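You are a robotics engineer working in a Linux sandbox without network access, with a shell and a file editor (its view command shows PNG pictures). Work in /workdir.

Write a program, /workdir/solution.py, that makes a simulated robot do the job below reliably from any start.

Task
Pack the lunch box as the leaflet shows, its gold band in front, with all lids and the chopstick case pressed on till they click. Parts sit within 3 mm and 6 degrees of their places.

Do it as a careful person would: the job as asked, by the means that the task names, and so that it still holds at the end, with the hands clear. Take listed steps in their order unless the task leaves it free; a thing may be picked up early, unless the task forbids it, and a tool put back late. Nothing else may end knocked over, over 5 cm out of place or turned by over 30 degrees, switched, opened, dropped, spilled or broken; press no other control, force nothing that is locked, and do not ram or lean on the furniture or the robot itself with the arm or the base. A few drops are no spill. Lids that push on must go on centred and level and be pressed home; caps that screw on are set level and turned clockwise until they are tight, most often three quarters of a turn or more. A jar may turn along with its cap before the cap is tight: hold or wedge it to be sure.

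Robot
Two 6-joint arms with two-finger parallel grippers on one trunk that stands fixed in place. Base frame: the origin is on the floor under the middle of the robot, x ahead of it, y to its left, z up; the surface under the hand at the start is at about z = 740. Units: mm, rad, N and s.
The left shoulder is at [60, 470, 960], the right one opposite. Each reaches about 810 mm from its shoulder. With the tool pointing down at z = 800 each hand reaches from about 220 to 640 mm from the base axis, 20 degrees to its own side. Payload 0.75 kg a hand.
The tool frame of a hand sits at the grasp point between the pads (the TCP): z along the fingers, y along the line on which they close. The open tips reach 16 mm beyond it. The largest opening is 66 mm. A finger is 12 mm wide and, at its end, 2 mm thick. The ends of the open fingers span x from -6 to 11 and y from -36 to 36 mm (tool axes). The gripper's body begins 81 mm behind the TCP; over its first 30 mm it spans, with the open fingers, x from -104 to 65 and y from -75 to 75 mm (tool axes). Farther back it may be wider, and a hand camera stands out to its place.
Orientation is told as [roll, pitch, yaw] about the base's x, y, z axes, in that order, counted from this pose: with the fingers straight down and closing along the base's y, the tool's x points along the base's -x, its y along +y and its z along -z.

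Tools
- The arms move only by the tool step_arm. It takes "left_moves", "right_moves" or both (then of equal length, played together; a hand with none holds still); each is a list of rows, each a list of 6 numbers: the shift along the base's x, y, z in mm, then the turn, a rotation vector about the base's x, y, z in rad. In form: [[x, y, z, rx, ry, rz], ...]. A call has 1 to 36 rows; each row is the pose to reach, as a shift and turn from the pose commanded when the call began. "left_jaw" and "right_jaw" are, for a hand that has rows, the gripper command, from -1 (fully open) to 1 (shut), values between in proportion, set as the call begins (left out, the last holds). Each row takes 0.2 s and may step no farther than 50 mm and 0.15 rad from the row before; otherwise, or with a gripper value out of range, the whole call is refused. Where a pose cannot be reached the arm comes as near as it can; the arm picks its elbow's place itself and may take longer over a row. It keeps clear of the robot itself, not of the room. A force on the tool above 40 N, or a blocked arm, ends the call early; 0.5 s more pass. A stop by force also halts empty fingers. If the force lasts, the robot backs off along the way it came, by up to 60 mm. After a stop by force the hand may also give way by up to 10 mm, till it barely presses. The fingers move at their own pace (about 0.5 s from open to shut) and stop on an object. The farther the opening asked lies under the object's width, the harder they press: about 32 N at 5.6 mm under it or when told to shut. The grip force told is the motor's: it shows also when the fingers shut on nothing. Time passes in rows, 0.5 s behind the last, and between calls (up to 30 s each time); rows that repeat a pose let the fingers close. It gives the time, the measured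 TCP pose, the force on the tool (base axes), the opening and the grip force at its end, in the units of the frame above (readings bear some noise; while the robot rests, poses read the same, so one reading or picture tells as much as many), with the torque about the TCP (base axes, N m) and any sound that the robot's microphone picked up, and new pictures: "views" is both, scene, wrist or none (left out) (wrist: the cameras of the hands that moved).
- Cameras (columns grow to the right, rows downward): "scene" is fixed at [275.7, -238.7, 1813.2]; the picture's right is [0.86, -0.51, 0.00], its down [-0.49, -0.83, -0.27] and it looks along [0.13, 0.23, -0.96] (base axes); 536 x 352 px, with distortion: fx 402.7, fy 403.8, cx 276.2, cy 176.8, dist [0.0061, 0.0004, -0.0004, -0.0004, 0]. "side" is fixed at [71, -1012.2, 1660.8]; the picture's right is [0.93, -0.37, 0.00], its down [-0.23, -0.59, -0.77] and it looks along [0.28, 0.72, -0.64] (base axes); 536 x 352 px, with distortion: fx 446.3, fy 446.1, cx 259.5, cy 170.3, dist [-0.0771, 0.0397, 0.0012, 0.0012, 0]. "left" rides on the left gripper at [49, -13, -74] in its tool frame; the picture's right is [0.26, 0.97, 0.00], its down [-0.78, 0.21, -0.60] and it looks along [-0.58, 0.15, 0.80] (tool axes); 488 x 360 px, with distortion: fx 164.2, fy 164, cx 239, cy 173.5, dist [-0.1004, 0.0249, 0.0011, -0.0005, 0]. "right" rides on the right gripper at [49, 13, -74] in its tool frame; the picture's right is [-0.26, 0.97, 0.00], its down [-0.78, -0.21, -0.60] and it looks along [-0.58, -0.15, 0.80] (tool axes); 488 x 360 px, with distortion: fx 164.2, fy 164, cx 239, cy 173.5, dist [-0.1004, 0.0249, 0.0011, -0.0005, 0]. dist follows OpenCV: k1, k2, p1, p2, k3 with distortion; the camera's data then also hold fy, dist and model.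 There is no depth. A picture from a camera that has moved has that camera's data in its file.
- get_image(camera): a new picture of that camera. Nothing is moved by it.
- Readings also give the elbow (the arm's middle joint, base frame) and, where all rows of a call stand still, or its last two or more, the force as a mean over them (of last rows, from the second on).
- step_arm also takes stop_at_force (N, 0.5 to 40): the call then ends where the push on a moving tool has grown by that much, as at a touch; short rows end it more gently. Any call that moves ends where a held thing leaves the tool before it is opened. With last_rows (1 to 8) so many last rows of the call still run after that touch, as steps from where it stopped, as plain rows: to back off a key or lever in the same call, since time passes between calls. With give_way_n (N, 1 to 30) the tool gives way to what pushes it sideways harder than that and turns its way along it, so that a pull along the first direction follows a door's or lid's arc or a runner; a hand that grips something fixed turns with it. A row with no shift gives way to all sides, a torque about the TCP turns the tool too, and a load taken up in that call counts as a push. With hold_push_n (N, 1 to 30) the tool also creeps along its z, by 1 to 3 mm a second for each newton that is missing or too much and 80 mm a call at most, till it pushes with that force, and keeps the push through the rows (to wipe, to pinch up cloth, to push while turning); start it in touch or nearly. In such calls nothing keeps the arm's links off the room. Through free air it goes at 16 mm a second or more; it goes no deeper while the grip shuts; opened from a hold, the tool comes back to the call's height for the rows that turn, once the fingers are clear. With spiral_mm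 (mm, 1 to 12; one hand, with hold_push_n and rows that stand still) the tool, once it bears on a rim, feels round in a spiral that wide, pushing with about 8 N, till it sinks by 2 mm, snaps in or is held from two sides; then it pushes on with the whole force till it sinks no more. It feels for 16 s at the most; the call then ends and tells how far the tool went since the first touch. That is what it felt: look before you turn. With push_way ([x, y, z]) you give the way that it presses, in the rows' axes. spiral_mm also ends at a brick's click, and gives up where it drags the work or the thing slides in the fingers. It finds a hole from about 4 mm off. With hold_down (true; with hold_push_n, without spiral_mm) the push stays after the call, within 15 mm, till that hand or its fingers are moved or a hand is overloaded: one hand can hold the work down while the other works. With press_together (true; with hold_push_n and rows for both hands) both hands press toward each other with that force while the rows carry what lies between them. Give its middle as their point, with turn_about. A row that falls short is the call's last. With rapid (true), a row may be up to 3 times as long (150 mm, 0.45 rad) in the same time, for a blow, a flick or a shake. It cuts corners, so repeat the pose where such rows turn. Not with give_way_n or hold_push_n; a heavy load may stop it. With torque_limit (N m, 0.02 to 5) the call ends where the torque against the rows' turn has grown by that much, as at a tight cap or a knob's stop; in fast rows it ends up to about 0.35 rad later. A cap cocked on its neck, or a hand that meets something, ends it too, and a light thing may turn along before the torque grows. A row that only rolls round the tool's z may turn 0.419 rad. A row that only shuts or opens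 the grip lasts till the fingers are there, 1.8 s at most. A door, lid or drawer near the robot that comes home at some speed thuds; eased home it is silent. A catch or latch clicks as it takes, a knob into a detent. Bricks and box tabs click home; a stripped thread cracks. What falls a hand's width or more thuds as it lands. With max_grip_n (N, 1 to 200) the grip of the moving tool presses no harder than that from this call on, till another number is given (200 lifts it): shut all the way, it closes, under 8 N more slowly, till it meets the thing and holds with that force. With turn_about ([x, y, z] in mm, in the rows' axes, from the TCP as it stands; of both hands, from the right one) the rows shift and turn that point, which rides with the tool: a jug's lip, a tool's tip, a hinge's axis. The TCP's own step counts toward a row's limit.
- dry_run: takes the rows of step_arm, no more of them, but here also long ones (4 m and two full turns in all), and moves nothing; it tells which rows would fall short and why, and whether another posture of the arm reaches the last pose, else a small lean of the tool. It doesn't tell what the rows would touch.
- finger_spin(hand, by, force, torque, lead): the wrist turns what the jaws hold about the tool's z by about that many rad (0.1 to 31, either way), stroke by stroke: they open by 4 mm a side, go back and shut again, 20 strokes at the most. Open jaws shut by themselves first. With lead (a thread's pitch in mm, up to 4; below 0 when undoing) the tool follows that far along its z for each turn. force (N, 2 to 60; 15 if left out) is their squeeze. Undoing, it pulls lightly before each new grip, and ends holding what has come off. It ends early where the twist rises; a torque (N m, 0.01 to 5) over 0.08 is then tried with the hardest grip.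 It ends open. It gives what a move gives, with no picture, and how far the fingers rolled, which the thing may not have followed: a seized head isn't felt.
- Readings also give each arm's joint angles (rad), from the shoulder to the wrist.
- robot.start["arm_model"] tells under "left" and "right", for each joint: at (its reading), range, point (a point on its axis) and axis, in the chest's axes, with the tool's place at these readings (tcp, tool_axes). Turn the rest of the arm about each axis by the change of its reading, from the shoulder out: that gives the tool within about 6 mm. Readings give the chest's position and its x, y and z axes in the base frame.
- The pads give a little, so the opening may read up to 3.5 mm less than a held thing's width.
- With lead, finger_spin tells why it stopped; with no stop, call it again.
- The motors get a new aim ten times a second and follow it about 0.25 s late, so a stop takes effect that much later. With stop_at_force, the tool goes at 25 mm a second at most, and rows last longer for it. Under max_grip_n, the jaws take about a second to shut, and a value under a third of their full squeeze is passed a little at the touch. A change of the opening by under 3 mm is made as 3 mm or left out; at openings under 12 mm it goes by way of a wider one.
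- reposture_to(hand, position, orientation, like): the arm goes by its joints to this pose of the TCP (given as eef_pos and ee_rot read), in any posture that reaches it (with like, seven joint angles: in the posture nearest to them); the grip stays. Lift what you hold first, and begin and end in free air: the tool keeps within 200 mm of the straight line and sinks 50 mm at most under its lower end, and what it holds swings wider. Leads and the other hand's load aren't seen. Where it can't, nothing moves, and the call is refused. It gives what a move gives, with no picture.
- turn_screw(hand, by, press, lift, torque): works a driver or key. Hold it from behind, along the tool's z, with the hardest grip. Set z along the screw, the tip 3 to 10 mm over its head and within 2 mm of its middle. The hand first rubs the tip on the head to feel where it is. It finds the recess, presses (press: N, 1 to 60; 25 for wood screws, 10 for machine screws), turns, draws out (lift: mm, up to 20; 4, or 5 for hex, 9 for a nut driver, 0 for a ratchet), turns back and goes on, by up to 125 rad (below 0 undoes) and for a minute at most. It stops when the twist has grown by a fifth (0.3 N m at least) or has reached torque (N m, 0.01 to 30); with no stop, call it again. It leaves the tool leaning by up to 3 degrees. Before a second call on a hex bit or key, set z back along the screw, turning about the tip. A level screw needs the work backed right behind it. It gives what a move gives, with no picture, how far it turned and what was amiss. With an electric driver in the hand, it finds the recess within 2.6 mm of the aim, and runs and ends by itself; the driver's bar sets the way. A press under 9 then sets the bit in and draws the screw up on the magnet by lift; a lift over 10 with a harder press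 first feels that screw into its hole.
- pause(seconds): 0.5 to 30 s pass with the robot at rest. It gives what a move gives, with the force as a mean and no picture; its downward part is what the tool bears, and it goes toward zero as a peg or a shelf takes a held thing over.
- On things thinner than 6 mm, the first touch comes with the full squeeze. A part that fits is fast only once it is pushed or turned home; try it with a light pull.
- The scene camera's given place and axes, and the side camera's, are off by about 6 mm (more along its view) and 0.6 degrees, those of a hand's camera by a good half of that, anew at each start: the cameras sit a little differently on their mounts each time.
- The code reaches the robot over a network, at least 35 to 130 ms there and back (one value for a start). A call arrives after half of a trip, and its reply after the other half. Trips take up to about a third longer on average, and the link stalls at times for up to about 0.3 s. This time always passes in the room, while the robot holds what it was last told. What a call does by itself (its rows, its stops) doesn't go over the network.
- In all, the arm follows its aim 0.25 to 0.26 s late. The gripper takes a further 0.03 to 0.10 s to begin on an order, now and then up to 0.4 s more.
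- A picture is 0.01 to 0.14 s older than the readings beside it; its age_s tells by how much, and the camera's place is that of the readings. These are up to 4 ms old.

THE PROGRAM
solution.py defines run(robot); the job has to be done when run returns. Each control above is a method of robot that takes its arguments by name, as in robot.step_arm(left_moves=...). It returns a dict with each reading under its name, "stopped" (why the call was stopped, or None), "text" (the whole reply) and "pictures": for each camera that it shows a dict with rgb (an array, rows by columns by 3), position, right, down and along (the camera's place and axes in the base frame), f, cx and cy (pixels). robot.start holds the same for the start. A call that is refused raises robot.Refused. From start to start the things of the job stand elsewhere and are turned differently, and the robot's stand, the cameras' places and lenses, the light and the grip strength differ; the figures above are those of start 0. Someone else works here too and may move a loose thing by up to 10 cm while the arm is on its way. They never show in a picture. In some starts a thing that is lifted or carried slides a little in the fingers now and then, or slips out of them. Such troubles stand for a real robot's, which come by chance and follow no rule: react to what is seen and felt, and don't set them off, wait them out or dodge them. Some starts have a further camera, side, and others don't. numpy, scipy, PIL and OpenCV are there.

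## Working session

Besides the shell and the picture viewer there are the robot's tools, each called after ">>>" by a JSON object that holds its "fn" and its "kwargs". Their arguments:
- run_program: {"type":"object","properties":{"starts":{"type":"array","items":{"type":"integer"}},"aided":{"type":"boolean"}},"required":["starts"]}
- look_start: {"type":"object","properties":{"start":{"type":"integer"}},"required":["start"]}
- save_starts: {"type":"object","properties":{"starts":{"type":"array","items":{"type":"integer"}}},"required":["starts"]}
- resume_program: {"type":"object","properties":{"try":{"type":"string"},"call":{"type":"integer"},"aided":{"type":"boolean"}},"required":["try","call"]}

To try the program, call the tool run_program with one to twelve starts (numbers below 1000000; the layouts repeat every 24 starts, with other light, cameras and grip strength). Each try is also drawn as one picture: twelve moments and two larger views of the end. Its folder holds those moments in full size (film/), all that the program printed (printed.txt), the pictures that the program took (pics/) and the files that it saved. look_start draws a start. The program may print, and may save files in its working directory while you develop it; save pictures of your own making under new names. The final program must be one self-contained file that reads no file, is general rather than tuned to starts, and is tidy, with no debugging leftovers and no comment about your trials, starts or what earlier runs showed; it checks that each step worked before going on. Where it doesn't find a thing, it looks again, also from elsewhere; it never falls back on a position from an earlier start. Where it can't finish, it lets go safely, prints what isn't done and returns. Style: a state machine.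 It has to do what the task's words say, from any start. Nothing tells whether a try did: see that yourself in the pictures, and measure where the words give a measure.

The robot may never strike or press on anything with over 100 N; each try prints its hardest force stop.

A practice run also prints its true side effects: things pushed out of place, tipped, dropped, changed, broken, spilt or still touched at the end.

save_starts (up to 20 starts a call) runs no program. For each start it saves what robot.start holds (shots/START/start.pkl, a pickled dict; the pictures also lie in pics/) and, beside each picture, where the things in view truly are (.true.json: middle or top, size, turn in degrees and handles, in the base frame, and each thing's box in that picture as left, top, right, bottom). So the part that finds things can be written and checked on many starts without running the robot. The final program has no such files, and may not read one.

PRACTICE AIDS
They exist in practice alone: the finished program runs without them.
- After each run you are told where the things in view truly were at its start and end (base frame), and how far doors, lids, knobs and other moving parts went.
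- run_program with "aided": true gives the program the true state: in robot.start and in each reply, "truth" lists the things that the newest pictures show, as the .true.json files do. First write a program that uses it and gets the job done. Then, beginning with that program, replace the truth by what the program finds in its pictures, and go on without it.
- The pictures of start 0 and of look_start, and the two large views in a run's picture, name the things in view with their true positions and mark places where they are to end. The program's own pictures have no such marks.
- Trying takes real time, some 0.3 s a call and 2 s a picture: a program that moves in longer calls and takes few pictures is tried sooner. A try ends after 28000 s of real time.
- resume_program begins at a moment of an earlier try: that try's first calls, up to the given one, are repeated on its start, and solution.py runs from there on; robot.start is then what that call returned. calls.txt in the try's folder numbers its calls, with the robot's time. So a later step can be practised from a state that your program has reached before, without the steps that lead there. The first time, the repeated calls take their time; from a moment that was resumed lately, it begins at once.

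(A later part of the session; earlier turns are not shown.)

```bash
cd /workdir && cat src/h_job.py | head -c 29000
```

```text
# ---------------------------------------------------------------- the job

SURVEY = {"left": ((300, 80), (330, 290), (560, 250)), "right": ((300, -130), (300, -380), (540, -330))}


def is_bare(view, spot):
    """Whether the view shows no part at this spot of the tray."""
    pixels = view.project(spot + lathe((5, 0), (12, 0)))
    return all(sample(colour(view), pixels).mean() < 0.15 for colour in (is_yellow, is_kimchi, is_brown, is_green, is_black))


def flaw_of(part, off, slack):
    """What is amiss with a part that has this pose in its place's frame, if anything.

    slack is how far a small part may be off: less than is allowed, since measuring has its errors too.
    """
    kind = part.kind
    if kind.snaps and not part.clicked:
        return "is not clicked home"
    shift = abs(off[0][1]) if kind.slots else length(off[0][:2])
    turned = 0.0 if kind in (CUP, CUP_LID) else abs(wrap(yaw_of(off), 2 * np.pi if kind.edible else np.pi))
    if shift > (slack if kind.round else 3.0) or turned > 0.05 + slack / 80:
        return f"is {shift:.1f} mm and {np.degrees(turned):.0f} degrees off its place"
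    return None


class Job:
    """The state machine: each state is a method that gives the next."""

    def __init__(self, robot):
        self.robot = robot
        self.arms = [Arm(robot, "left"), Arm(robot, "right")]
        self.arm = self.arms[0]                     # the one at work
        self.scene = self.station = None
        self.part = self.plan = None                # the part in work, and how it is moved
        self.lie = self.seat = None                 # that move's start and goal, in the frames that they go with
        self.box_ready = self.goal_checked = False
        self.slides = self.stops = self.reviews = 0

    def run(self):
        state = self.survey
        state = getattr(self, 'resume', state) #dbg
        while state is not None:
            say('STATE', state.__name__, self.part.kind.name if self.part else '') #dbg
            remember(self, state) #dbg
            try:
                state = state()
            except Stopped:
                state = self.recover
            except (Failed, self.robot.Refused) as failure:
                print(f"Giving up: {failure}.")
                say('FAILED', failure) #dbg
                state = self.finish

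    @property
    def start(self):
        """The pose from which the part in work is taken, as that part was last seen."""
        return compose(self.part.pose, self.lie)

    @property
    def goal(self):
        """The pose in which it is put down, as the box or the part under it was last seen."""
        return compose(self.plan.base.pose if self.plan.base else self.scene.box, self.seat)

    @property
    def held_point(self):
        """The held part's origin, in the tool's axes."""
        return inverse(self.plan.grip)[0]

    def flaw(self, part, slack):
        return flaw_of(part, compose(inverse(self.scene.place_of(part)), part.pose), slack)

    # ---- moving

    def use(self, arm):
        """Get the other hand out of this one's way."""
        for other in self.arms:
            if other is not arm and distance(other.pose, rest_pose(other)) > 20:
                self.arm = other
                travel(other, rest_pose(other))
        self.arm = arm

    def above(self, tool, grip=None, room=10.0):
        """A tool pose raised till the hand, and the part that it has by this grip, clear all that stands about."""
        lowest = apply(tool, hand_points(OPEN))[:, 2].min()
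        if grip is not None:
            lowest = min(lowest, apply(compose(tool, inverse(grip)), block(self.part.kind.size))[:, 2].min())
            lowest -= self.part.place[0][2] * self.part.clicked
        return raised(tool, self.scene.top([self.part]) + room - lowest)

    def nearest_first(self, point):
        """The arms, with an empty hand before a full one and otherwise the nearer first."""
        return sorted(self.arms, key=lambda arm: (arm.shut, length(point - arm.shoulder)))

    def holding(self):
        if self.part is None or self.plan is None or self.plan.arm is None:
            return False
        width = self.part.kind.pinch[0]
        return self.plan.arm.shut and 0.7 * width - 1.5 < self.plan.arm.width < width + 6

    def let_go(self, width):
        """Open the fingers to this width, and draw the hand straight up."""
        arm = self.arm
        tool = arm.pose
        arm.grip(width, rows=4)
        arm.move(raised(tool, 22), pace=7)
        arm.move(self.above(tool, room=25.0), pace=20)
        arm.grip(OPEN)

    def drag(self, grip, path):
        """Pinch a wall from above, slide its owner through these poses and let go; tells whether there was a wall."""
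        arm, tools = self.arm, [compose(pose, grip) for pose in path]
        arm.settle(raised(tools[0], 30), within=2.0)
        arm.move(tools[0], pace=10)
        arm.grip(0, rows=5)
        held = arm.width > 0.7
        say('wall', arm.width) #dbg
        if held:
            arm.move(*tools[1:], pace=14)
            arm.move(nudged(tools[-1], np.clip(difference(tools[-1], arm.pose), -8, 8) * [1, 1, 0, 0, 0, 1]), pace=5)
        self.let_go(18)
        return held

    def touch(self, arm, spots, clear):
        """Touch one of these spots with the fingertips, if a look shows it clear, to correct the heights read."""
        self.use(arm)
        for spot in sorted(spots, key=lambda point: length(point - arm.shoulder)):
            toward = arm.shoulder - spot
            turns = [hand_turn(np.arctan2(toward[1], toward[0]), lean) for lean in np.arange(0, 0.45, 0.05)]
            pose = next((pose for pose in ((spot - tool @ TIP, tool) for tool in turns) if arm.margin(raised(pose, 70)) > 3), None)
            if pose is None:
                continue
            travel(arm, raised(pose, 62))
            if not clear(arm.look(), spot):
                say('not clear', spot) #dbg
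                continue
            arm.grip(0)
            arm.settle(raised(pose, 50), within=2.0)
            arm.move(raised(pose, 5), pace=7)
            arm.sink(11, 7.0, step=2.0)
            gap = apply(arm.pose, TIP + [[5, 0, 0], [-5, 0, 0]])[:, 2].min() - spot[2]
            say('level', arm.side, round(gap, 2), spot) #dbg
            if abs(gap) < 5:
                arm.level(spot, gap)
            arm.move(raised(pose, 70))
            arm.grip(OPEN)
            return

    # ---- looking

    def look_over(self, arm, point, height=300.0, roll=0.0, back=30.0):
        self.use(arm)
        travel(arm, view_pose(arm, point, height, back, roll=roll))
        return arm.look()

    def look_close(self, arm, part):
        """A view from straight above a part, as near as the hand can safely come."""
        self.use(arm)
        travel(arm, self.above(view_pose(arm, part.pose[0], 160.0), room=14.0))
        return arm.look()

    def look_across(self, arm):
        """A view from over the box's middle, with its length across the picture."""
        box = self.scene.box
        toward = arm.shoulder - box[0]
        roll = wrap(yaw_of(box) + np.pi / 2 - np.arctan2(toward[1], toward[0]), np.pi)
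        return self.look_over(arm, box[0], 260.0, roll, back=0.0)

    def see_box(self, view, spread=4.0, least=0.65):
        """Follow the box in this view; tells whether it is seen about where it was."""
        fit = fit_box(view, self.scene.box, [spread, spread, 0.4, 0.002, 0.002, spread / 150])
        say('box', view.arm.side, difference(fit.pose, self.scene.box)[[0, 1, 2, 5]] * [1, 1, 1, 100], round(fit.support, 2), fit.count, round(np.linalg.eigvalsh(fit.information[:2, :2])[0], 1)) #dbg
        if fit.support < least or fit.count < 16:
            return False
        self.scene.move_box(flat_pose(*fit.pose[0][:2], TABLE, yaw_of(fit.pose)))
        return True

    def see_part(self, part, view, spread=4.0, least=0.6):
        """Follow a part in this view, by its skin or else its outline; tells whether it is seen about where it was."""
        fit = fit_part(part.kind, [view], part.pose, (spread, 0.5, 0.003, spread / 100),
                       neighbours=self.scene.twins(part, part.pose))
        say('part', part.kind.name, view.arm.side, difference(fit.pose, part.pose)[[0, 1, 2, 5]] * [1, 1, 1, 100], round(fit.support, 2), fit.count) #dbg
        pose = fit_skins(part, view, part.pose) or (fit.pose if fit.support >= least and fit.count >= 15 else None)
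        if pose is not None:
            self.scene.put(part, upright(part.kind, pose, part.pose[0][2]))
        return pose is not None

    def see_start(self, view, spread, least=0.6):
        """Follow the part that is to be taken, and the box if it lies in that; tells whether the plan still suits."""
        before = self.part.pose
        if self.scene.is_in_box(self.part):
            self.see_box(view, spread)
        return self.see_part(self.part, view, spread, least) and swivel(self.part.pose, before) < 0.15

    def see_contents(self, parts, views):
        """Measure parts against the box, as the mean over the views that show both; gives those that any does."""
        scene, spots = self.scene, {}
        for view in views:
            for part in parts if self.see_box(view, 3.0) else ():
                if self.see_part(part, view, 3.0, least=0.5):
                    spots.setdefault(part, []).append(apply(inverse(scene.box), part.pose[0]))
        for part, seen in spots.items():
            say('spots', part.kind.name, *(s[:2] - (part.base or part).place[0][:2] for s in seen)) #dbg
            scene.put(part, (apply(scene.box, np.mean(seen, 0)), part.pose[1]))
        return list(spots)

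    def see_neighbours(self, view):
        """Make sure of the small parts round the one in work; tells whether they all still stand where they stood."""
        for other in self.scene.parts:
            before = other.pose
            if (other.kind.round and other is not self.part and not self.scene.is_in_box(other)
                    and distance(before, self.part.pose) < 160
                    and view.shows(view.project(apply(before, other.kind.corners))).mean() > 0.8
                    and not self.see_part(other, view, least=0.4)):
                self.find_part(other)
                if distance(other.pose, before) > 6:
                    return False
        return True

    def see_held(self, view):
        """Measure the grip on the part in work, and leave that part out of the view."""
        plan, part, kind = self.plan, self.part, self.part.kind
        expected = compose(view.tool, inverse(plan.grip))
        pose = fit_skins(part, view, expected, held=True)
        match = 'skin' #dbg
        if pose is None:
            twins = self.scene.twins(part, expected) if kind is CUP_LID else ()
            fit = fit_held(kind, view, expected, apply(plan.grip, PAD), twins)
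            pose = fit.pose if fit.support > 0.5 and fit.count >= 12 else expected
            match = round(fit.support, 2), fit.count #dbg
        say('held', difference(compose(inverse(expected), pose), flat_pose(0, 0, 0)) * [1, 1, 1, 100, 100, 100], match, view.width) #dbg
        plan.grip = compose(inverse(pose), view.tool)
        view.hide(apply(pose, block(CLIP if kind is BOX_LID else kind.size)), view.hidden)

    def see_goal(self, view, spread):
        """Follow what the held part is to go in or on; tells whether that is seen about where it was."""
        base = self.plan.base
        if base is self.scene.lid:
            return self.see_part(base, view, spread)
        if beyond(self.goal[0], self.scene.box, BOX) > 0:
            return True
        seen = self.see_box(view, spread, 0.3 if self.part.kind is BOX_LID else 0.65)
        return (base is not None and self.see_part(base, view, 1.5 if seen else spread)) or seen

    def find_box(self):
        """Look for the box from above, with one hand and then with the other; once it is shut, for its lid."""
        if self.scene.lid.clicked:
            return self.find_part(self.scene.lid)
        for arm, roll in itertools.product(self.nearest_first(self.scene.box[0]), (0.0, 0.8)):
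            view = self.look_over(arm, self.scene.box[0], 330.0, roll * arm.sign)
            if self.see_box(view):
                return
            guess = search_box(view, self.scene.box[0][:2] - 300, self.scene.box[0][:2] + 300)
            if guess is not None:
                fit = fit_box(view, aligned(guess, self.scene.box), [15, 15, 1, 0.003, 0.003, 0.1], (16, 10, 6, 4, 2.5))
                if fit.support > 0.65:
                    self.scene.move_box(flat_pose(*fit.pose[0][:2], TABLE, yaw_of(fit.pose)))
                    return
        raise Failed("the lunch box is not found again")

    def find_part(self, part):
        """Look for a part round where it was, then all over the table."""
        views = []
        near = [(self.nearest_first(part.pose[0])[0], part.pose[0], 150.0)]
        far = [(arm, np.r_[spot, TABLE], 600.0) for arm in self.arms for spot in SURVEY[arm.side]]
        for (arm, spot, span), roll in itertools.product(near + far, (0.0, 1.2, -1.2)):
            views = views[-8:] + [self.look_over(arm, spot, 260.0, roll)]
            low, high = np.maximum(part.pose[0][:2] - span, WORK_LOW), np.minimum(part.pose[0][:2] + span, WORK_HIGH)
            pose = next(self.scene.candidates(part, views, low, high), None)
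            if pose is not None:
                self.scene.put(part, (pose[0], part.pose[1]) if part.kind.round else aligned(pose, part.pose))
                return
        raise Failed(f"the {part.kind.name} is not found again")

    # ---- states: getting ready

    def survey(self):
        """Calibrate the arms, and find all the parts."""
        for self.arm in self.arms:
            self.arm.restart()
            travel(self.arm, rest_pose(self.arm))
        box, views = calibrate_arms(self.arms)
        extra['cal'] = [(a.offset, a.mount, a.base) for a in self.arms]; extra['box'] = box #dbg
        for roll in (0.0, 1.0, -1.0):
            views += [self.look_over(arm, np.r_[spot, TABLE], 340.0, roll) for arm in self.arms for spot in SURVEY[arm.side]]
            scene = Scene(box, views)
            if scene.find_all(views):
                self.scene = scene
                return self.level_tray
        raise Failed("not all parts are found")

    def level_tray(self):
        tray = self.scene.tray
        self.touch(self.nearest_first(tray[0])[0], apply(tray, [[-34, 0, 4], [34, 0, 4]]), is_bare)
        return self.shift_tray if tray_is_in_the_way(self.scene, self.arms) else self.choose_station

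    def shift_tray(self):
        """Draw the tray a little aside by its rim, and find its foods again."""
        scene = self.scene
        arm = self.nearest_first(scene.tray[0])[0]
        grip = min((pinching((1.5 - TRAY[0] / 2, 0, 10), yaw, 0) for yaw in (np.pi / 2, -np.pi / 2)),
                   key=lambda grip: strain(arm, compose(scene.tray, grip)))
        self.use(arm)
        arm.grip(24)
        travel(arm, raised(compose(scene.tray, grip), 45))
        if self.drag(grip, [scene.tray, compose(scene.tray, flat_pose(-TRAY_SHIFT, 0, 0))]):
            scene.slide_tray(TRAY_SHIFT)
        view = self.look_over(arm, scene.tray[0], 280.0)
        for part in scene.of(CROQUETTE, CHICKEN, RICE):
            if not self.see_part(part, view):
                self.find_part(part)
        scene.place_supports()
        return self.choose_station

    def choose_station(self):
        self.station = plan_station(self.scene, self.arms)[1]
        if self.station is None:
            raise Failed("there is no room for the box within reach of both hands")
        return self.clear_way

    def clear_way(self):
        """Park the cups and their lids that stand where the box has to go."""
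        path = plan_slide(self.scene, self.station)
        self.part = next((part for part in self.scene.of(CUP, CUP_LID) if part.pose[0][2] < TABLE + 2
                          and min(beyond(part.pose[0], box, BOX) for box in path) < 48), None)
        return self.approach if self.part else self.fetch_box

    def fetch_box(self):
        """Slide the box toward its station, held by a wall."""
        scene = self.scene
        self.slides += 1
        path = plan_slide(scene, self.station)
        arm, grip, count = plan_drag(scene, self.arms, path)
        if self.slides > 8 or arm is None:
            raise Failed("the box cannot be brought within reach")
        self.use(arm)
        arm.grip(30)
        before = scene.box
        travel(arm, raised(compose(scene.box, grip), 45))
        if not self.see_box(arm.look()):
            self.find_box()
        if distance(scene.box, before) > 8 or swivel(scene.box, before) > 0.06:
            arm.grip(OPEN)
            return self.clear_way
        self.use(arm)
        travel(arm, raised(compose(scene.box, grip), 45), height=0.0)
        if self.drag(grip, [scene.box] + path[:count]):
            scene.move_box(path[count - 1])
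        self.find_box()
        say('station error', difference(scene.box, self.station)[[0, 1, 5]] * [1, 1, 57]) #dbg
        there = distance(scene.box, self.station) < 4 + 2 * self.slides and swivel(scene.box, self.station) < 0.07
        return self.level_box if there else self.clear_way

    def level_box(self):
        self.box_ready = True
        if not self.scene.parts[0].packed:
            for arm in sorted(self.arms, key=lambda arm: arm is not self.arm):
                self.touch(arm, apply(self.scene.box, [[x, y, WALL] for x in (-55, 55) for y in (-30, 30)]),
                           lambda view, spot: self.see_box(view))
        return self.next_step

    # ---- states: one part after the other

    def next_step(self):
        if not self.box_ready:
            return self.clear_way if self.station else self.choose_station
        last, self.part = self.part, next((part for part in self.scene.parts if not part.packed), None)
        if self.part is self.scene.lid and last is not self.part and self.reviews < 3:
            return self.review
        return self.approach if self.part else self.finish

    def review(self):
        """Look into the box once more before it is shut; what no longer sits in its place is packed anew."""
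        self.reviews += 1
        self.find_box()
        parts = [part for part in self.scene.parts[:-2] if part.kind is not CUP and part.flaw is None]
        seen = self.see_contents(parts, [self.look_across(arm) for arm in self.nearest_first(self.scene.box[0])])
        for part in parts:
            part.packed = part in seen and self.flaw(part, 2.0 + 0.15 * self.reviews) is None
            say('REVIEW', part.kind.name, compose(inverse(self.scene.place_of(part)), part.pose)[0], part.packed) #dbg
        return self.next_step

    def choose_transfer(self):
        """Plan the next move of the part in work; tells whether there is one."""
        part, scene = self.part, self.scene
        plan, direct = plan_route(scene, self.arms, part, [scene.place_of(part)] if self.box_ready else parking(scene, part))
        self.plan, self.goal_checked = plan, False
        if plan.arm is None:
            return False
        plan.final = direct and self.box_ready
        if plan.final and self.is_all_but_there():
            plan.base = part
        elif plan.final:
            plan.base = None if part.clicked else part.base
        elif beyond(plan.goal[0], scene.lid.pose, BOX_LID.size) < 0:
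            plan.base = scene.lid
        self.lie = compose(inverse(part.pose), plan.start)
        self.seat = compose(inverse(plan.base.pose if plan.base else scene.box), plan.goal)
        say('  short', plan.base is part, distance(plan.start, plan.goal), swivel(plan.start, plan.goal)) #dbg
        say('plan', plan.arm.side, round(plan.effort, 1), apply(plan.grip, PAD), np.round(np.degrees(np.arccos(-plan.grip[1][2, 2]))), plan.final) #dbg
        return True

    def is_all_but_there(self):
        """Whether the part in work needs no more than a small shift, which is then reckoned from the part itself."""
        part, plan = self.part, self.plan
        square = (part.kind.edible or part.kind is CASE) and swivel(plan.start, plan.goal) < 0.15
        return (square or part.kind is CUP or part.clicked) and distance(plan.start, plan.goal) < 9 and plan.start[1][2, 2] > 0.999

    def approach(self):
        """Plan how to take the part, look over it and its neighbours, and measure it from above that grip."""
        part = self.part
        part.tries += 1
        if part.tries > 12:
            raise Failed(f"the {part.kind.name} does not get to its place")
        if not self.choose_transfer():
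            if not self.box_ready or distance(self.scene.box, self.station) < 15:
                raise Failed(f"no hand can bring the {part.kind.name} to its place")
            self.box_ready, self.slides = False, 0
            return self.clear_way
        arm = self.plan.arm
        if not self.scene.is_in_box(part):
            view = self.look_over(arm, part.pose[0], 230.0)
            if not self.see_start(view, 4.0):
                return self.search_part
            if part.kind.round and not self.see_neighbours(view):
                return self.approach
        if part.kind.edible and not part.skins:
            view = self.look_close(arm, part)
            if not self.see_start(view, 2.0):
                return self.search_part
            part.skins = skin_of(part.kind, view, part.pose),
        self.use(arm)
        travel(arm, self.above(compose(self.start, self.plan.grip), room=20.0))
        return self.take if self.see_start(arm.look(), 3.0 if part.kind.round else 1.5) else self.search_part

    def search_part(self):
        """Look for the part in work, and first for the box if it was last seen in or on that."""
        if beyond(self.part.pose[0], self.scene.box, BOX) < 0:
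            self.find_box()
        self.find_part(self.part)
        return self.next_step

    def take(self):
        """Measure the part once more from just above it, grip it and lift it."""
        part, plan, arm = self.part, self.plan, self.arm
        kind, tool = part.kind, compose(self.start, plan.grip)
        solids = self.scene.solids([part, part.base] if part.clicked else [part])
        openings = [min(kind.pinch[0] + more, OPEN) for more in (20, 14, 9, 6)]
        opening = next((w for w in openings if clearance(apply(tool, hand_points(w)), solids) > 3), kind.pinch[0] + 4)
        rise = next(h for h in np.arange(kind.size[2] - kind.pinch[1] + 16, 200, 3)
                    if clearance(apply(raised(tool, h), hand_points(OPEN)), solids) > 3)
        arm.move(raised(tool, rise), pace=20)
        view = arm.look()
        if not self.see_start(view, 1.5, least=0.45):
            return self.search_part
        if kind.edible:
            part.skins = part.skins[0], skin_of(kind, view, part.pose)
        tool = compose(self.start, plan.grip)
        arm.grip(opening)
        arm.settle(raised(tool, rise), within=1.2)
        arm.move(raised(tool, 0.7), pace=8)
        arm.nudge(tool, PAD, within=1.0, tries=2)
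        arm.grip(0, kind.squeeze, rows=9)
        say('gripped', arm.width, arm.reply[arm.side + '_grip_force'], difference(arm.pose, tool) * [1, 1, 1, 100, 100, 100]) #dbg
        if not self.holding():
            self.let_go(opening)
            return self.search_part
        astray = apply(inverse(self.start), apply(arm.pose, PAD)) - apply(plan.grip, PAD)
        closing = plan.grip[1][:, 1]
        plan.grip = plan.grip[0] + astray - (astray @ closing) * closing, plan.grip[1]
        arm.clicked = False
        if plan.base is part:
            return self.shift
        arm.move(raised(tool, 20), pace=7)
        arm.move(self.above(tool, plan.grip), pace=20)
        return self.carry

    def shift(self):
        """Get ready for a small shift.  A food is lifted just clear, and seen for how it has turned in the grip."""
        plan, arm = self.plan, self.arm
        if self.part.kind.edible:
            grip = plan.grip
            arm.move(raised(arm.pose_at(arm.aim), 6), pace=3)
            self.see_held(arm.look())
            plan.grip = compose(flat_pose(0, 0, 0, yaw_of(compose(plan.grip, inverse(grip)))), grip)
        return self.set_on if self.part.kind is CASE else self.ease_in

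    def vantage(self):
        """Where the hand first looks at its goal from: over it, or aside so that the held part does not hide its base."""
        plan = self.plan
        hover = self.above(compose(self.goal, plan.grip), plan.grip, 45.0)
        spots = [(np.r_[(plan.base.pose[0] - hover[1] @ [30, y, 0])[:2], hover[0][2]], hover[1]) for y in (-60, 60) if plan.base]
        return max(spots + [hover], key=lambda pose: min(plan.arm.margin(pose), 0.0 if pose is hover else 50.0))

    def carry(self):
        """Bring the part over its goal, and measure both: first from afar, then from close by."""
        plan, arm = self.plan, self.plan.arm
        if plan.base is self.part:
            return self.put_back
        self.use(arm)
        hover = self.vantage()
        travel(arm, hover, hover[0][2], pace=25)
        for spread in (4.0, 1.2):
            view = arm.look()
            if not self.holding():
                return self.recover
            self.see_held(view)
            if not self.see_goal(view, spread) and not self.goal_checked:
                return self.search_goal
            self.goal_checked = True
            hover = self.above(compose(self.goal, plan.grip), plan.grip, 7.0)
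            travel(arm, hover, arm.pose[0][2], pace=15)
            arm.settle(hover, self.held_point, tries=1 if spread > 2 else 4)
        say('over', difference(compose(arm.pose, inverse(plan.grip)), compose(hover, inverse(plan.grip))) * [1, 1, 1, 100, 100, 100]) #dbg
        if self.part.kind.slots:
            return self.slot_in
        return self.set_on if self.part.kind.snaps and plan.final and not self.part.clicked else self.set_down

    def search_goal(self):
        """Look with the free hand whether what the held part is to go in or on has been moved."""
        scene = self.scene
        box, lid = scene.box, scene.lid.pose
        if self.plan.base is scene.lid:
            self.find_part(scene.lid)
            scene.put(scene.lid, lid if distance(scene.lid.pose, lid) < 5 else scene.lid.pose)
        else:
            self.find_box()
            scene.move_box(box if distance(scene.box, box) < 5 else scene.box)
        self.goal_checked = True
        return self.carry if strain(self.plan.arm, compose(self.goal, self.plan.grip)) < np.inf else self.put_back

    def put_back(self):
        """Stand the held part where it was taken from."""
        plan, arm = self.plan, self.plan.arm
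        tool = compose(self.start, plan.grip)
        self.use(arm)
        travel(arm, self.above(tool, plan.grip))
        arm.settle(self.above(tool, plan.grip), self.held_point)
        arm.move(raised(tool, 12), pace=7)
        arm.sink(12, 5.0)
        self.let_go(self.part.kind.pinch[0] + 8)
        return self.next_step

    def try_again(self):
        """Lift a part that has met something on its way down."""
        self.part.tries += 1
        self.arm.move(self.above(self.arm.pose, self.plan.grip), pace=8)
        if self.part.tries > 12:
            raise Failed(f"the {self.part.kind.name} does not go in")
        if self.part.tries % 3:
            return self.carry
        return self.put_back if self.part.kind.round else self.search_goal

    def ease_over(self, tries=6):
        """Bring the held part sideways right over its goal.  A cup or its lid keeps whatever yaw it has."""
        arm, goal = self.arm, self.goal
        if self.part.kind in (CUP, CUP_LID):
            goal = goal[0], compose(arm.pose, inverse(self.plan.grip))[1]
        arm.nudge(compose(goal, self.plan.grip), self.held_point, tries=tries)

    def short_of_goal(self):
        """How far the held part still is above its goal."""
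        return apply(self.arm.pose, self.held_point)[2] - self.goal[0][2]

    def slot_in(self):
        """Dip one end of a divider into the box and lead it to the wall; then level it and rock it in between the ribs."""
        part, plan, arm, goal = self.part, self.plan, self.arm, self.goal
        size, grip = part.kind.size[0], plan.grip

        def held(end, rise, inset, height):
            corner, tilt = np.array([end * size / 2, 0, 0]), rot_y(end * rise / size)
            return compose(compose(goal, (corner - tilt @ corner + [-end * inset, 0, height], tilt)), grip)
        nearer = np.sign(apply(inverse(goal), arm.shoulder)[0])
        end = max((nearer, -nearer), key=lambda end: min(arm.margin(held(end, 20, 4, 45)), 5))
        corner = apply(inverse(grip), [end * size / 2, 0, 0])
        arm.move(held(end, 20, 4, 58), pace=10)
        arm.settle(held(end, 20, 4, 58), corn
```

```bash
cd /workdir && sed -n '/def slot_in/,$p' src/h_job.py; cat src/a_base.py
```

```text
    def slot_in(self):
        """Dip one end of a divider into the box and lead it to the wall; then level it and rock it in between the ribs."""
        part, plan, arm, goal = self.part, self.plan, self.arm, self.goal
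        size, grip = part.kind.size[0], plan.grip

        def held(end, rise, inset, height):
            corner, tilt = np.array([end * size / 2, 0, 0]), rot_y(end * rise / size)
            return compose(compose(goal, (corner - tilt @ corner + [-end * inset, 0, height], tilt)), grip)
        nearer = np.sign(apply(inverse(goal), arm.shoulder)[0])
        end = max((nearer, -nearer), key=lambda end: min(arm.margin(held(end, 20, 4, 45)), 5))
        corner = apply(inverse(grip), [end * size / 2, 0, 0])
        arm.move(held(end, 20, 4, 58), pace=10)
        arm.settle(held(end, 20, 4, 58), corner, within=1.0)
        arm.move(held(end, 20, 4, 45), pace=5)
        arm.nudge(held(end, 20, -3.5, 45), corner, within=1.0, tries=3)
        arm.move(held(end, 0, -3.0, 47), pace=4)
        arm.nudge(held(end, 0, -2.0, 47), self.held_point, within=1.0, tries=3, lever=size / 2)
        arm.rock_down(self.short_of_goal() - 29, self.held_point, 3 * goal[1][:, 1])
        self.see_held(arm.look())
        if length(difference(plan.grip, grip)[3:]) > 0.05 or not self.holding():
            return self.recover
        if self.short_of_goal() < 36:
            arm.sink(self.short_of_goal() + 3, 8.0, step=4.0)
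        say('down', difference(compose(arm.pose, inverse(plan.grip)), self.goal) * [1, 1, 1, 100, 100, 100], arm.push) #dbg
        if self.short_of_goal() > 6:
            return self.try_again
        part.pose = goal
        arm.move(arm.pose)
        self.let_go(14)
        return self.inspect

    def set_down(self):
        self.arm.move(raised(compose(self.goal, self.plan.grip), 3.5 if self.plan.final else 1.2), pace=7)
        return self.ease_in

    def ease_in(self):
        """Ease the held part sideways into its place, and let go."""
        part, goal = self.part, self.goal
        if self.plan.final:
            self.ease_over()
        say('down', difference(compose(self.arm.pose, inverse(self.plan.grip)), goal) * [1, 1, 1, 100, 100, 100], self.arm.push) #dbg
        self.scene.put(part, flat_pose(*goal[0], yaw_of(compose(self.arm.pose, inverse(self.plan.grip)))))
        self.let_go(part.kind.pinch[0] + (4 if self.scene.is_in_box(part) else 12))
        return self.inspect

    def set_on(self):
        """Lower a lid or the case till it bears on its seat, and press it home where the grip is firm enough."""
        part, plan, arm = self.part, self.plan, self.arm
        arm.move(raised(compose(self.goal, plan.grip), 9 if part.kind is CUP_LID else 11), pace=7)
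        self.ease_over()
        arm.sink(self.short_of_goal() + (part.kind is not CUP_LID), 5.0)
        say('down', difference(compose(arm.pose, inverse(plan.grip)), self.goal) * [1, 1, 1, 100, 100, 100], arm.push) #dbg
        if self.short_of_goal() > (8 if part.kind is CASE else 5) and not arm.clicked:
            return self.try_again
        if part.kind is CUP_LID:
            part.base.pose = self.scene.place_of(part.base)
            self.ease_over(tries=3)
        elif not arm.clicked:
            arm.sink(self.short_of_goal() + 3, MOST_PUSH)
            say('pressed', difference(compose(arm.pose, inverse(plan.grip)), self.goal) * [1, 1, 1, 100, 100, 100], arm.push) #dbg
            arm.move(arm.pose)
        return self.release

    def release(self):
        part = self.part
        part.pose = raised(self.goal, part.kind.proud)
        self.let_go(part.kind.pinch[0] + 4)
        return self.inspect if self.note_click() and part.packed else self.press

    def note_click(self):
        """Tells whether the part in work has just clicked home.  The box's lid and the case are then there for good."""
        part = self.part
        if not self.arm.clicked or not part.kind.snaps or part.clicked:
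            return False
        part.pose, part.clicked, part.packed = raised(part.pose, -part.kind.proud), True, not part.kind.round
        return True

    def press(self):
        """Press on the middle of a lid or the case with the shut fingers, till it clicks."""
        part, arm = self.part, self.arm
        if not self.see_part(part, arm.look(), 2.0, least=0.45):
            return self.search_part
        tool = compose(self.goal, self.plan.grip)[1]
        top = apply(part.pose, (CASE_SEAT if part.kind is BOX_LID else part.kind.size[2]) * UP)
        tool = top - tool @ TIP, tool
        arm.grip(0, rows=4)
        arm.move(raised(tool, 22), pace=15)
        arm.settle(raised(tool, 22))
        arm.move(raised(tool, 6), pace=6)
        arm.nudge(tool, TIP, within=0.8)
        arm.clicked = False
        arm.sink(10, 5.0, steady=TIP)
        say('contact', difference(arm.pose, tool)[:3], arm.push) #dbg
        if arm.pose[0][2] - tool[0][2] < 3 and not arm.clicked:
            arm.sink(part.kind.proud + 6, 18.0 if part.clicked else MOST_PUSH, steady=TIP)
        say('pressed', difference(arm.pose, tool)[:3], arm.push) #dbg
        arm.move(raised(arm.pose, 12), pace=5)
        arm.move(self.above(tool, room=25.0))
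        arm.grip(OPEN)
        self.note_click()
        return self.inspect

    def inspect(self):
        """Measure the part where it has been put; it counts as packed only if that is its place."""
        part, scene = self.part, self.scene
        if part is scene.lid or not self.plan.final:
            seen = self.see_part(part, self.arm.look(), least=0.5)
        elif part.kind is CASE:
            view = self.look_across(self.arm)
            seen = self.see_part(scene.lid, view) and self.see_part(part, view)
        else:
            seen = self.see_contents([part], [self.arm.look(), self.look_across(self.arm)])
        if not seen and not part.packed:
            return self.search_part
        if self.plan.final:
            part.flaw = self.flaw(part, min(1.35 + 0.1 * part.tries, 2.4))
            say('PLACED', part.kind.name, compose(inverse(scene.place_of(part)), part.pose)[0], round(np.degrees(swivel(part.pose, scene.place_of(part))), 1), part.clicked, part.flaw) #dbg
            part.packed = part.flaw is None or part.tries >= 9 or part.packed
        return self.next_step

    # ---- states: when things go wrong, and the end

    def recover(self):
        """After a stop: go on with the part if it is still in the hand, else look for it."""
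        part, arm = self.part, self.arm
        self.stops += 1
        if self.stops > 12 or self.scene is None:
            raise Failed("a hand keeps running into something")
        if self.holding() and arm is self.plan.arm:
            return self.release if arm.clicked and part.kind.snaps else self.try_again
        if part and arm.shut and arm is self.plan.arm:
            self.note_click()
            part.pose = flat_pose(*arm.pose[0][:2], TABLE, yaw_of(compose(arm.pose, inverse(self.plan.grip))))
        elif arm.shut:
            arm.grip(18, rows=4)
        arm.move(raised(arm.pose, max(self.above(arm.pose, room=25.0)[0][2] - arm.pose[0][2], 10.0)), pace=12)
        arm.grip(OPEN)
        arm.restart()
        if self.holding():
            return self.carry
        self.find_box()
        return self.search_part if part else self.next_step

    def finish(self):
        """Put back what a hand still holds, draw the hands clear, and tell what is not done."""
        with contextlib.suppress(Stopped, self.robot.Refused):
            if self.holding():
                self.put_back()
        for arm in self.arms:
            with contextlib.suppress(Stopped, self.robot.Refused):
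                if arm.shut:
                    arm.grip(arm.width + 12)
                travel(arm, rest_pose(arm))
        for part in self.scene.parts if self.scene else leaflet():
            if part.flaw or not part.packed:
                print(f"Not done: the {part.kind.name} {part.flaw or 'is not packed'}.")


def run(robot):
    Job(robot).run()
"""Pack the lunch box as its leaflet shows.

The hand cameras first calibrate both arms against the box rim and the fingertips.  A state machine then
brings the box within reach of both arms and works through the leaflet, measuring each part just before it
is taken and again after it is put down.  Units are mm, rad and N; a pose is a pair (position, rotation).
"""
import contextlib
import itertools
from dataclasses import dataclass, replace

import cv2
import numpy as np
from scipy.ndimage import map_coordinates
from scipy.optimize import least_squares
from scipy.spatial.transform import Rotation

TABLE = 740.0
UP = np.array([0.0, 0.0, 1.0])


class Failed(Exception):
    """A step could not be done; the message tells what is left undone."""


class Stopped(Exception):
    """A move was cut short: the hand met something, or lost what it held."""


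# ---------------------------------------------------------------- geometry

def turn(vector):
    """Rotation matrix of a rotation vector."""
    return cv2.Rodrigues(np.array(vector, float))[0]


def turn_of(matrix):
    """Rotation vector of a rotation matrix."""
    return Rotation.from_matrix(matrix).as_rotvec()


def rot_z(angle):
    c, s = np.cos(angle), np.sin(angle)
    return np.array([[c, -s, 0.0], [s, c, 0.0], [0.0, 0.0, 1.0]])


def rot_y(angle):
    c, s = np.cos(angle), np.sin(angle)
    return np.array([[c, 0.0, s], [0.0, 1.0, 0.0], [-s, 0.0, c]])


def wrap(angle, period=2 * np.pi):
    return (angle + period / 2) % period - period / 2


def length(vector):
    return float(np.linalg.norm(vector))


def distance(a, b):
    """How far two poses lie apart, seen from above."""
    return length((a[0] - b[0])[:2])


def flat_pose(x, y, z, yaw=0.0):
    return np.array([x, y, z], float), rot_z(yaw)


def yaw_of(pose):
    return float(np.arctan2(pose[1][1, 0], pose[1][0, 0]))


def swivel(a, b):
    """How far two poses are turned against each other, seen from above."""
    return abs(wrap(yaw_of(a) - yaw_of(b)))


def compose(a, b):
    return a[0] + a[1] @ b[0], a[1] @ b[1]


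def inverse(a):
    return -a[1].T @ a[0], a[1].T


def apply(pose, points):
    return pose[0] + np.asarray(points, float) @ pose[1].T


def nudged(pose, step):
    """The pose shifted by step[:3] and turned about its own origin by step[3:], in the outer axes."""
    return pose[0] + step[:3], turn(step[3:]) @ pose[1]


def difference(a, b):
    """The step that nudges pose b into pose a."""
    return np.r_[a[0] - b[0], turn_of(a[1] @ b[1].T)]


def raised(pose, height):
    return pose[0] + height * UP, pose[1]


def hand_turn(yaw, lean=0.0):
    """Fingers down with the camera's side toward yaw; lean tips the hand over toward the camera's side."""
    return rot_z(yaw) @ rot_y(lean) @ np.diag([1.0, -1.0, -1.0])
```

```bash
cd /workdir && cat src/b_arm.py; cat tmp/sm.py tmp/ed.py tmp/rep.py
```

```text
# ---------------------------------------------------------------- the arms

UPPER_ARM = np.array([59.5, 0.0, 300.0])
FOREARM, HAND = 300.0, 200.0
ELBOW_OFFSET = np.arctan2(UPPER_ARM[0], UPPER_ARM[2])
MOST_REACH = 596.0                                  # shoulder to wrist, short of a straight elbow
JOINT_LOW = np.array([-2.9, -1.0, 0.3, -1.5, 0.25, -2.95])
JOINT_HIGH = np.array([2.9, 1.205, 2.6, 1.5, 2.15, 2.95])
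OPEN = 66.0
MOST_PUSH = 35.0
TIP = np.array([2.5, 0.0, 16.0])                    # middle between the fingertips, tool axes
HAND_BODY = np.array(list(itertools.product((-104.0, 65.0), (-96.0, 96.0), (-81.0, -150.0))))
TRUNK_FRONT, TRUNK_TOP = 145.0, 980.0
SWING = np.array([0.014, 0.05, 0.04, 0.025, 0.03, 0.025])       # more than friction holds each joint back


def forward(shoulder, q):
    swing = rot_z(q[0])
    fore = swing @ rot_y(q[1] + q[2])
    tool = fore @ rot_z(q[3]) @ rot_y(q[4]) @ rot_z(q[5])
    return shoulder + swing @ rot_y(q[1]) @ UPPER_ARM + FOREARM * fore[:, 2] + HAND * tool[:, 2], tool


def backward(shoulder, pose):
    """Joint angles (elbow up) for a tool pose."""
    wrist = pose[0] - HAND * pose[1][:, 2] - shoulder
    upper = length(UPPER_ARM)
    bend = np.arccos(np.clip((wrist @ wrist - upper ** 2 - FOREARM ** 2) / (2 * upper * FOREARM), -1, 1))
    swing = np.arctan2(wrist[1], wrist[0])
    lift = (np.arctan2(np.hypot(wrist[0], wrist[1]), wrist[2]) - ELBOW_OFFSET
            - np.arctan2(FOREARM * np.sin(bend), upper + FOREARM * np.cos(bend)))
    m = (rot_z(swing) @ rot_y(lift + bend + ELBOW_OFFSET)).T @ pose[1]
    return np.array([swing, lift, bend + ELBOW_OFFSET, np.arctan2(m[1, 2], m[0, 2]),
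                     np.arccos(np.clip(m[2, 2], -1, 1)), np.arctan2(m[2, 1], -m[2, 0])])


class Arm:
    """One arm, moved by true poses: it makes up for its encoders' offsets and for its joints' friction."""

    def __init__(self, robot, side):
        self.robot, self.side = robot, side
        self.sign = 1 if side == "left" else -1
        self.shoulder = np.array([60.0, 470.0 * self.sign, 960.0])
        self.base = self.shoulder, np.eye(3)        # where the shoulder truly is
        self.offset = np.zeros(6)                   # true joint angles less the read ones
        self.way = np.ones(6)                       # the way that each joint last moved
        self.trim = np.zeros((2, 6))                # learnt lag of each joint, going back and going forth
        self.doubt = np.diag([4.0, 0.006, 0.006]) ** 2      # about the shoulder's height and tilts
        self.tint = np.ones(3)                      # its camera's colour cast
        self.shut = self.clicked = False
        self.read(robot.start)
        self.aim = self.q                           # the readings that the joints were last led to
        self.command = forward(self.shoulder, self.q)
        picture = robot.start["pictures"][side]
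        self.mount = compose(inverse(self.command), camera_pose(picture))

    def read(self, reply):
        self.reply = reply
        tool = Rotation.from_euler("xyz", reply[self.side + "_ee_rot"]).as_matrix() @ np.diag([-1.0, 1.0, -1.0])
        self.q = backward(self.shoulder, (np.array(reply[self.side + "_eef_pos"], float), tool))
        self.width = reply[self.side + "_gripper_width"]
        self.push = reply[self.side + "_force"][2]
        self.clicked |= any(sound in str(reply.get("heard")) for sound in ("snap", "click"))

    @property
    def pose(self):
        return self.pose_at(self.q)

    def pose_at(self, q):
        """Where the tool truly is at these readings."""
        return compose(self.base, forward(0.0, q + self.offset))

    def joints(self, pose):
        """The readings at which the tool truly has this pose."""
        return backward(0.0, compose(inverse(self.base), pose)) - self.offset

    def margin(self, pose):
        """How well the pose lies within reach, roughly in mm; below zero it is out of reach."""
        room = MOST_REACH - length(pose[0] - HAND * pose[1][:, 2] - self.base[0])
        q = self.joints(pose)
        body = apply(forward(self.shoulder, q), HAND_BODY)
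        trunk = np.maximum(body[:, 0] - TRUNK_FRONT, body[:, 2] - TRUNK_TOP).min()
        return min(room, trunk, 400 * (q - JOINT_LOW).min(), 400 * (JOINT_HIGH - q).min())

    def jacobian(self, q, point):
        """Step of a point that rides with the tool, and the tool's turn, for each radian of each joint."""
        def at(angles):
            return compose(self.pose_at(angles), (point, np.eye(3)))
        return np.array([difference(at(q + 1e-4 * e), at(q)) for e in np.eye(6)]).T / 1e-4

    def lag(self, q, way):
        """How far the command has to lead joints that move this way."""
        pose = forward(self.shoulder, q)
        radius = length((pose[0] - HAND * pose[1][:, 2] - self.shoulder)[:2])
        back = np.array([-0.003, -radius * 7e-5, -0.011, -0.0015, -0.0025, -0.0025])
        forth = np.array([0.003, -0.003, -0.002, 0.0015, 0.0025, 0.0025])
        return np.where(way > 0, forth + self.trim[1], back + self.trim[0])

    def send(self, commands, **options):
        """Play commanded joint angles, one row each, split up where a row would be too long."""
        poses, last = [], self.command
        for q in commands:
            pose = forward(self.shoulder, q)
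            step = difference(pose, last)
            parts = int(max(length(step[:3]) / 48, length(step[3:]) / 0.14)) + 1
            poses += [nudged(last, step * (i + 1) / parts) for i in range(parts)]
            last = pose
        while poses:
            count = len(poses) if len(poses) <= 36 else 18
            batch, poses = poses[:count], poses[count:]
            rows = [difference(pose, self.command).tolist() for pose in batch]
            self.command = batch[-1]
            reply = self.robot.step_arm(**{self.side + "_moves": rows}, **options)
            self.read(reply)
            if reply["stopped"]:
                self.command, self.aim = forward(self.shoulder, self.q), self.q
                raise Stopped(reply["stopped"])
            if any("out of reach" in key for key in reply):
                self.restart()

    def restart(self):
        """Make the commanded pose known again, where the arm stands."""
        self.way, self.aim = np.ones(6), self.q
        self.command = forward(self.shoulder, self.q + self.lag(self.q, self.way))
        angles = Rotation.from_matrix(self.command[1] @ np.diag([-1.0, 1.0, -1.0])).as_euler("xyz")
        with contextlib.suppress(self.robot.Refused):
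            self.read(self.robot.reposture_to(hand=self.side, position=self.command[0].tolist(),
                                              orientation=angles.tolist(), like=list(self.reply[self.side + "_joint angles"])))

    def follow(self, goals):
        """Lead the joints through these readings, and rest at the last."""
        command, last = backward(self.shoulder, self.command), self.aim
        commands = []
        for q in goals:
            onward = (q - last) * self.way
            moving = (onward > 0) | (onward < -0.004)
            self.way = np.where(onward < -0.004, -self.way, self.way)
            command = np.where(moving, q + self.lag(q, self.way), command)
            last = np.where(moving, q, last)
            commands.append(command)
        self.aim = last
        self.send(commands + commands[-1:])

    def line(self, start, end, pace):
        """Readings along a straight line, pace mm a row; the wrist's roll goes the way that its joint allows."""
        a, b = self.joints(start), self.joints(end)
        roll = b[5] - a[5]
        step = difference((end[0], end[1] @ rot_z(-roll)), start)
        rows = int(max(length(step[:3]), 280 * length(step[3:]), 200 * abs(roll)) / pace) + 1
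        path = []
        for share in np.arange(1, rows + 1) / rows:
            position, tool = nudged(start, step * share)
            path.append(self.joints((position, tool @ rot_z(roll * share))))
        return path

    def move(self, *poses, pace=30.0):
        """Go through these poses on straight lines, and ease into the last."""
        stops = (self.pose_at(self.aim),) + poses
        path = [self.aim] + [q for a, b in zip(stops, poses) for q in self.line(a, b, pace)]
        self.follow(path[1:-1] + [path[-1] + share * (path[-2] - path[-1]) for share in (0.4, 0.1, 0.0)])

    def settle(self, pose, point=TIP, within=0.8, tries=4):
        """Come to a pose with each joint moving as it will on the way down, till a point of the tool is in place."""
        goal = self.joints(pose)
        down = self.joints(raised(pose, -40)) - goal
        for _ in range(tries):
            self.way, self.aim = np.where(abs(down) > 0.004, np.sign(down), 1.0), goal
            self.send([goal + self.lag(goal, self.way) - share * self.way * SWING
                       for share in (1.0, 0.7, 0.45, 0.3, 0.2, 0.1, 0.0, 0.0)])
            self.trim[(self.way > 0).astype(int), range(6)] += 0.6 * np.clip(goal - self.q, -0.01, 0.01)
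            error = apply(self.pose, point) - apply(pose, point)
            if length(error[:2]) < within and abs(error[2]) < 2 * within:
                break

    def wrist_step(self, point, shift):
        """The step of the wrist's joints that shifts a point of the tool by (x, y) and turns it by a yaw."""
        return np.r_[0, 0, 0, np.linalg.solve(self.jacobian(self.q, point)[[0, 1, 5], 3:], shift)]

    def nudge(self, pose, point, within=0.6, tries=6, lever=30.0):
        """Bring the tool sideways into place with the wrist alone, whose friction is least.

        What counts is a point of the tool, and what lies as far from it as lever.
        """
        for attempt in range(tries + 1):
            error = np.r_[apply(pose, point) - apply(self.pose, point), difference(pose, self.pose)[3:]][[0, 1, 5]]
            say('  nudge', error * [1, 1, 100], round(apply(self.pose, point)[2] - apply(pose, point)[2], 1), self.push) #dbg
            step = self.wrist_step(point, error)
            self.aim = np.r_[self.aim[:3], (self.q + step)[3:]]
            if max(length(error[:2]), lever * abs(error[2])) < within or attempt == tries:
                break
            self.send([backward(self.shoulder, self.command) + step * min(0.7, 0.015 / abs(step[:5]).max())] * 2)

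    def rock_down(self, depth, point, sway):
        """Go down by depth while the wrist sways a point of the tool to and fro by this vector."""
        start, step = self.pose_at(self.aim), self.wrist_step(point, np.r_[sway[:2], 0])
        self.follow([self.joints(raised(start, -depth * i / 32)) + step * np.sin(i * np.pi / 4) for i in range(1, 33)])

    def sink(self, depth, force, step=1.5, steady=None):
        """Go straight down, by depth at most, till the push has grown by force or something clicks.

        Once the tool is held up, each joint is led on by its share of an upright push, so that nothing is dragged.
        With steady, the wrist steers against any drift of that point of the tool.
        """
        first, start, free, clicked = self.pose, self.pose_at(self.aim), self.push, self.clicked
        slope = self.jacobian(self.aim, TIP)[2]
        lead, steer = 0.0, np.zeros(6)
        while self.clicked == clicked and self.push < min(free + force, MOST_PUSH) and lead < depth + force:
            sunk = start[0][2] - self.pose[0][2]
            if sunk > depth - step / 2:
                break
            lead += step if self.push < 20 else 1.0
            sunk = min(lead, sunk + step)
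            if steady is not None:
                steer += 0.5 * self.wrist_step(steady, (apply(first, steady) - apply(self.pose, steady)) * [1, 1, 0])
            self.follow([self.joints(raised(start, -sunk)) - (lead - sunk) * slope / (slope @ slope) + steer.clip(-0.02, 0.02)])
            say('  sink', round(lead, 1), self.pose[0] - start[0], self.reply[self.side + '_force'], self.width) #dbg
            free = min(free, self.push)

    def level(self, point, gap):
        """Raise and tilt the shoulder's model, given that at this point the fingertips truly lie lower by gap."""
        lever = point - self.base[0]
        slope = np.array([1.0, lever[1], -lever[0]])
        gain = self.doubt @ slope / (slope @ self.doubt @ slope + 0.2)
        self.doubt = self.doubt - np.outer(gain, slope @ self.doubt)
        self.base = nudged(self.base, np.r_[0, 0, -gain * gap, 0])

    def grip(self, width, force=200.0, rows=3):
        """Set the opening, or shut with width 0, and wait for the fingers."""
        jaw = float(np.clip(1 - width / 33.0, -1, 1))
        self.shut = width == 0
        self.send([backward(self.shoulder, self.command)] * rows, max_grip_n=force, **{self.side + "_jaw": jaw})

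    def look(self):
        """A picture from this hand, at rest."""
        self.read(self.robot.pause(seconds=0.5))
        return View(self.robot.get_image(camera=self.side)["pictures"][self.side], self)


"summary of runs"
from rep import *
import re
P={'small croquette':[(-30.5,42.25),(-81.5,42.25)],'chicken bite':[(30.5,42.25),(81.5,42.25)],'rice roll slice':[(-30.5,-42.25),(-81.5,-42.25)],'kimchi cup':[(30.5,-42.25),(81.5,-42.25)],'cup lid':[(30.5,-42.25),(81.5,-42.25)]}
for run in sys.argv[1:]:
    print('==',run)
    for l in open(f'/workdir/runs/{run}/dbg.txt'):
        if re.search(r'STATE (try_again|search|recover|put_back|shift)|STOP|KEY (?!heard snap)|TEXT|FAILED|Traceback|not clear',l) or ('PLACED' in l and not l.rstrip().endswith('None')): print(l.rstrip()[:150])
    L,X=log_of(run); T={}
    r=L[-1][2]
    if 'truth' not in r: continue
    for e in L[-40:]:
        tt=e[2].get('truth',[])
        for n in {t['name'] for t in tt}:
            q=[t for t in tt if t['name']==n]
            if len(q)>=len(T.get(n,[])) or len(q)==2: T[n]=q
    b=T['lunch box'][0]; B=C.flat_pose(*b['centre'][:2],740,np.radians(b['yaw'])); o=[]
    for n,q in T.items():
        for t in q:
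            if 'pizza' in n or 'tray' in n or n=='lunch box': continue
            p=C.apply(C.inverse(B),t['centre'])[:2]; d=min((p-g for g in np.array(P.get(n,[(0,0)]))),key=C.length)
            y=(t['yaw']-b['yaw']+45)%90-45
            o.append(f"{n.split()[-1 if 'small' in n else 0][:5]} {C.length(d):.1f}"+(f"/{y:.0f}" if 'cup' not in n else f"z{t['foot_top_z'][0]-740:.0f}")+(f" TILT{t['tilt']}" if t['tilt']>0 else ''))
    print(' | '.join(sorted(o)))
import os
os.chdir('/workdir/src')
def sub(f,*pairs):
    s=open(f).read()
    for a,b in pairs:
        assert s.count(a)==1,(f,a,s.count(a)); s=s.replace(a,b)
    open(f,'w').write(s)
def cut(f,a,b,new):
    s=open(f).read(); i=s.index(a); j=s.index(b,i) if b else len(s); open(f,'w').write(s[:i]+new+s[j:])
"replay helpers: Views from logs"
import sys; sys.path.insert(0,'/workdir')
import pickle, numpy as np, cv2
import core as C
from geo import save, grid, load
np.set_printoptions(suppress=True,precision=2,linewidth=170)
class Fake:
    def __init__(s,start): s.start=start
def arms_of(start): return {h:C.Arm(Fake(start),h) for h in ('left','right')}
def views_of(run):
    L=pickle.load(open(f'/workdir/runs/{run}/log.pkl','rb')); A=arms_of(L[0][2]); V=[]
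    try:
        X=pickle.load(open(f'/workdir/runs/{run}/extra.pkl','rb'))
        for a,c in zip(A.values(),X['cal']):
            a.offset,a.mount=c[:2]
            if len(c)>2: a.base=c[2]
        A['left'].X=X
    except (FileNotFoundError,KeyError): pass
    for i,e in enumerate(L):
        r=e[2]
        if 'left_eef_pos' in r:
            for a in A.values(): a.read(r)
        for c,p in (r.get('pictures') or {}).items():
            if c in A: v=C.View(p,A[c]); v.i=i; V.append(v)
    for a in A.values():
        W=[v for v in V if v.arm is a]
        a.tint=C.tint_of(W[:12])
    return L,A,V
def draw(v,pts=(),k=1,mask=True,gamma=.8):
    im=255*(v.rgb/255)**gamma
    if mask: im[v.hidden>0]=im[v.hidden>0]*.8+[0,0,50]
    im=cv2.resize(im.clip(0,255).astype(np.uint8),None,fx=k,fy=k,interpolation=cv2.INTER_CUBIC)
    for X,c in pts:
        for u in v.project(np.array(X).reshape(-1,3)): cv2.circle(im,tuple(int(round((x+.5)*k-.5)) for x in u),1 if k>1 else 0,c,-1)
    return im
import harness, builtins
builtins.say=lambda *a: None
_L={}
def log_of(run):
    if run not in _L: _L.clear(); _L[run]=pickle.load(open(f'/workdir/runs/{run}/log.pkl','rb')),pickle.load(open(f'/workdir/runs/{run}/extra.pkl','rb'))
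    return _L[run]
def view_at(run,call,job=None):
    L,X=log_of(run); b=X.get('base',0); job=job or harness.job_at(run,call); (h,p),=L[call-b][2]['pictures'].items()
    a=job.arms[h=='right']; a.read(L[call-b-1][2]); return C.View(p,a)
def truth_at(run,call):
    L,X=log_of(run); return L[call-X.get('base',0)][2]['truth']
```

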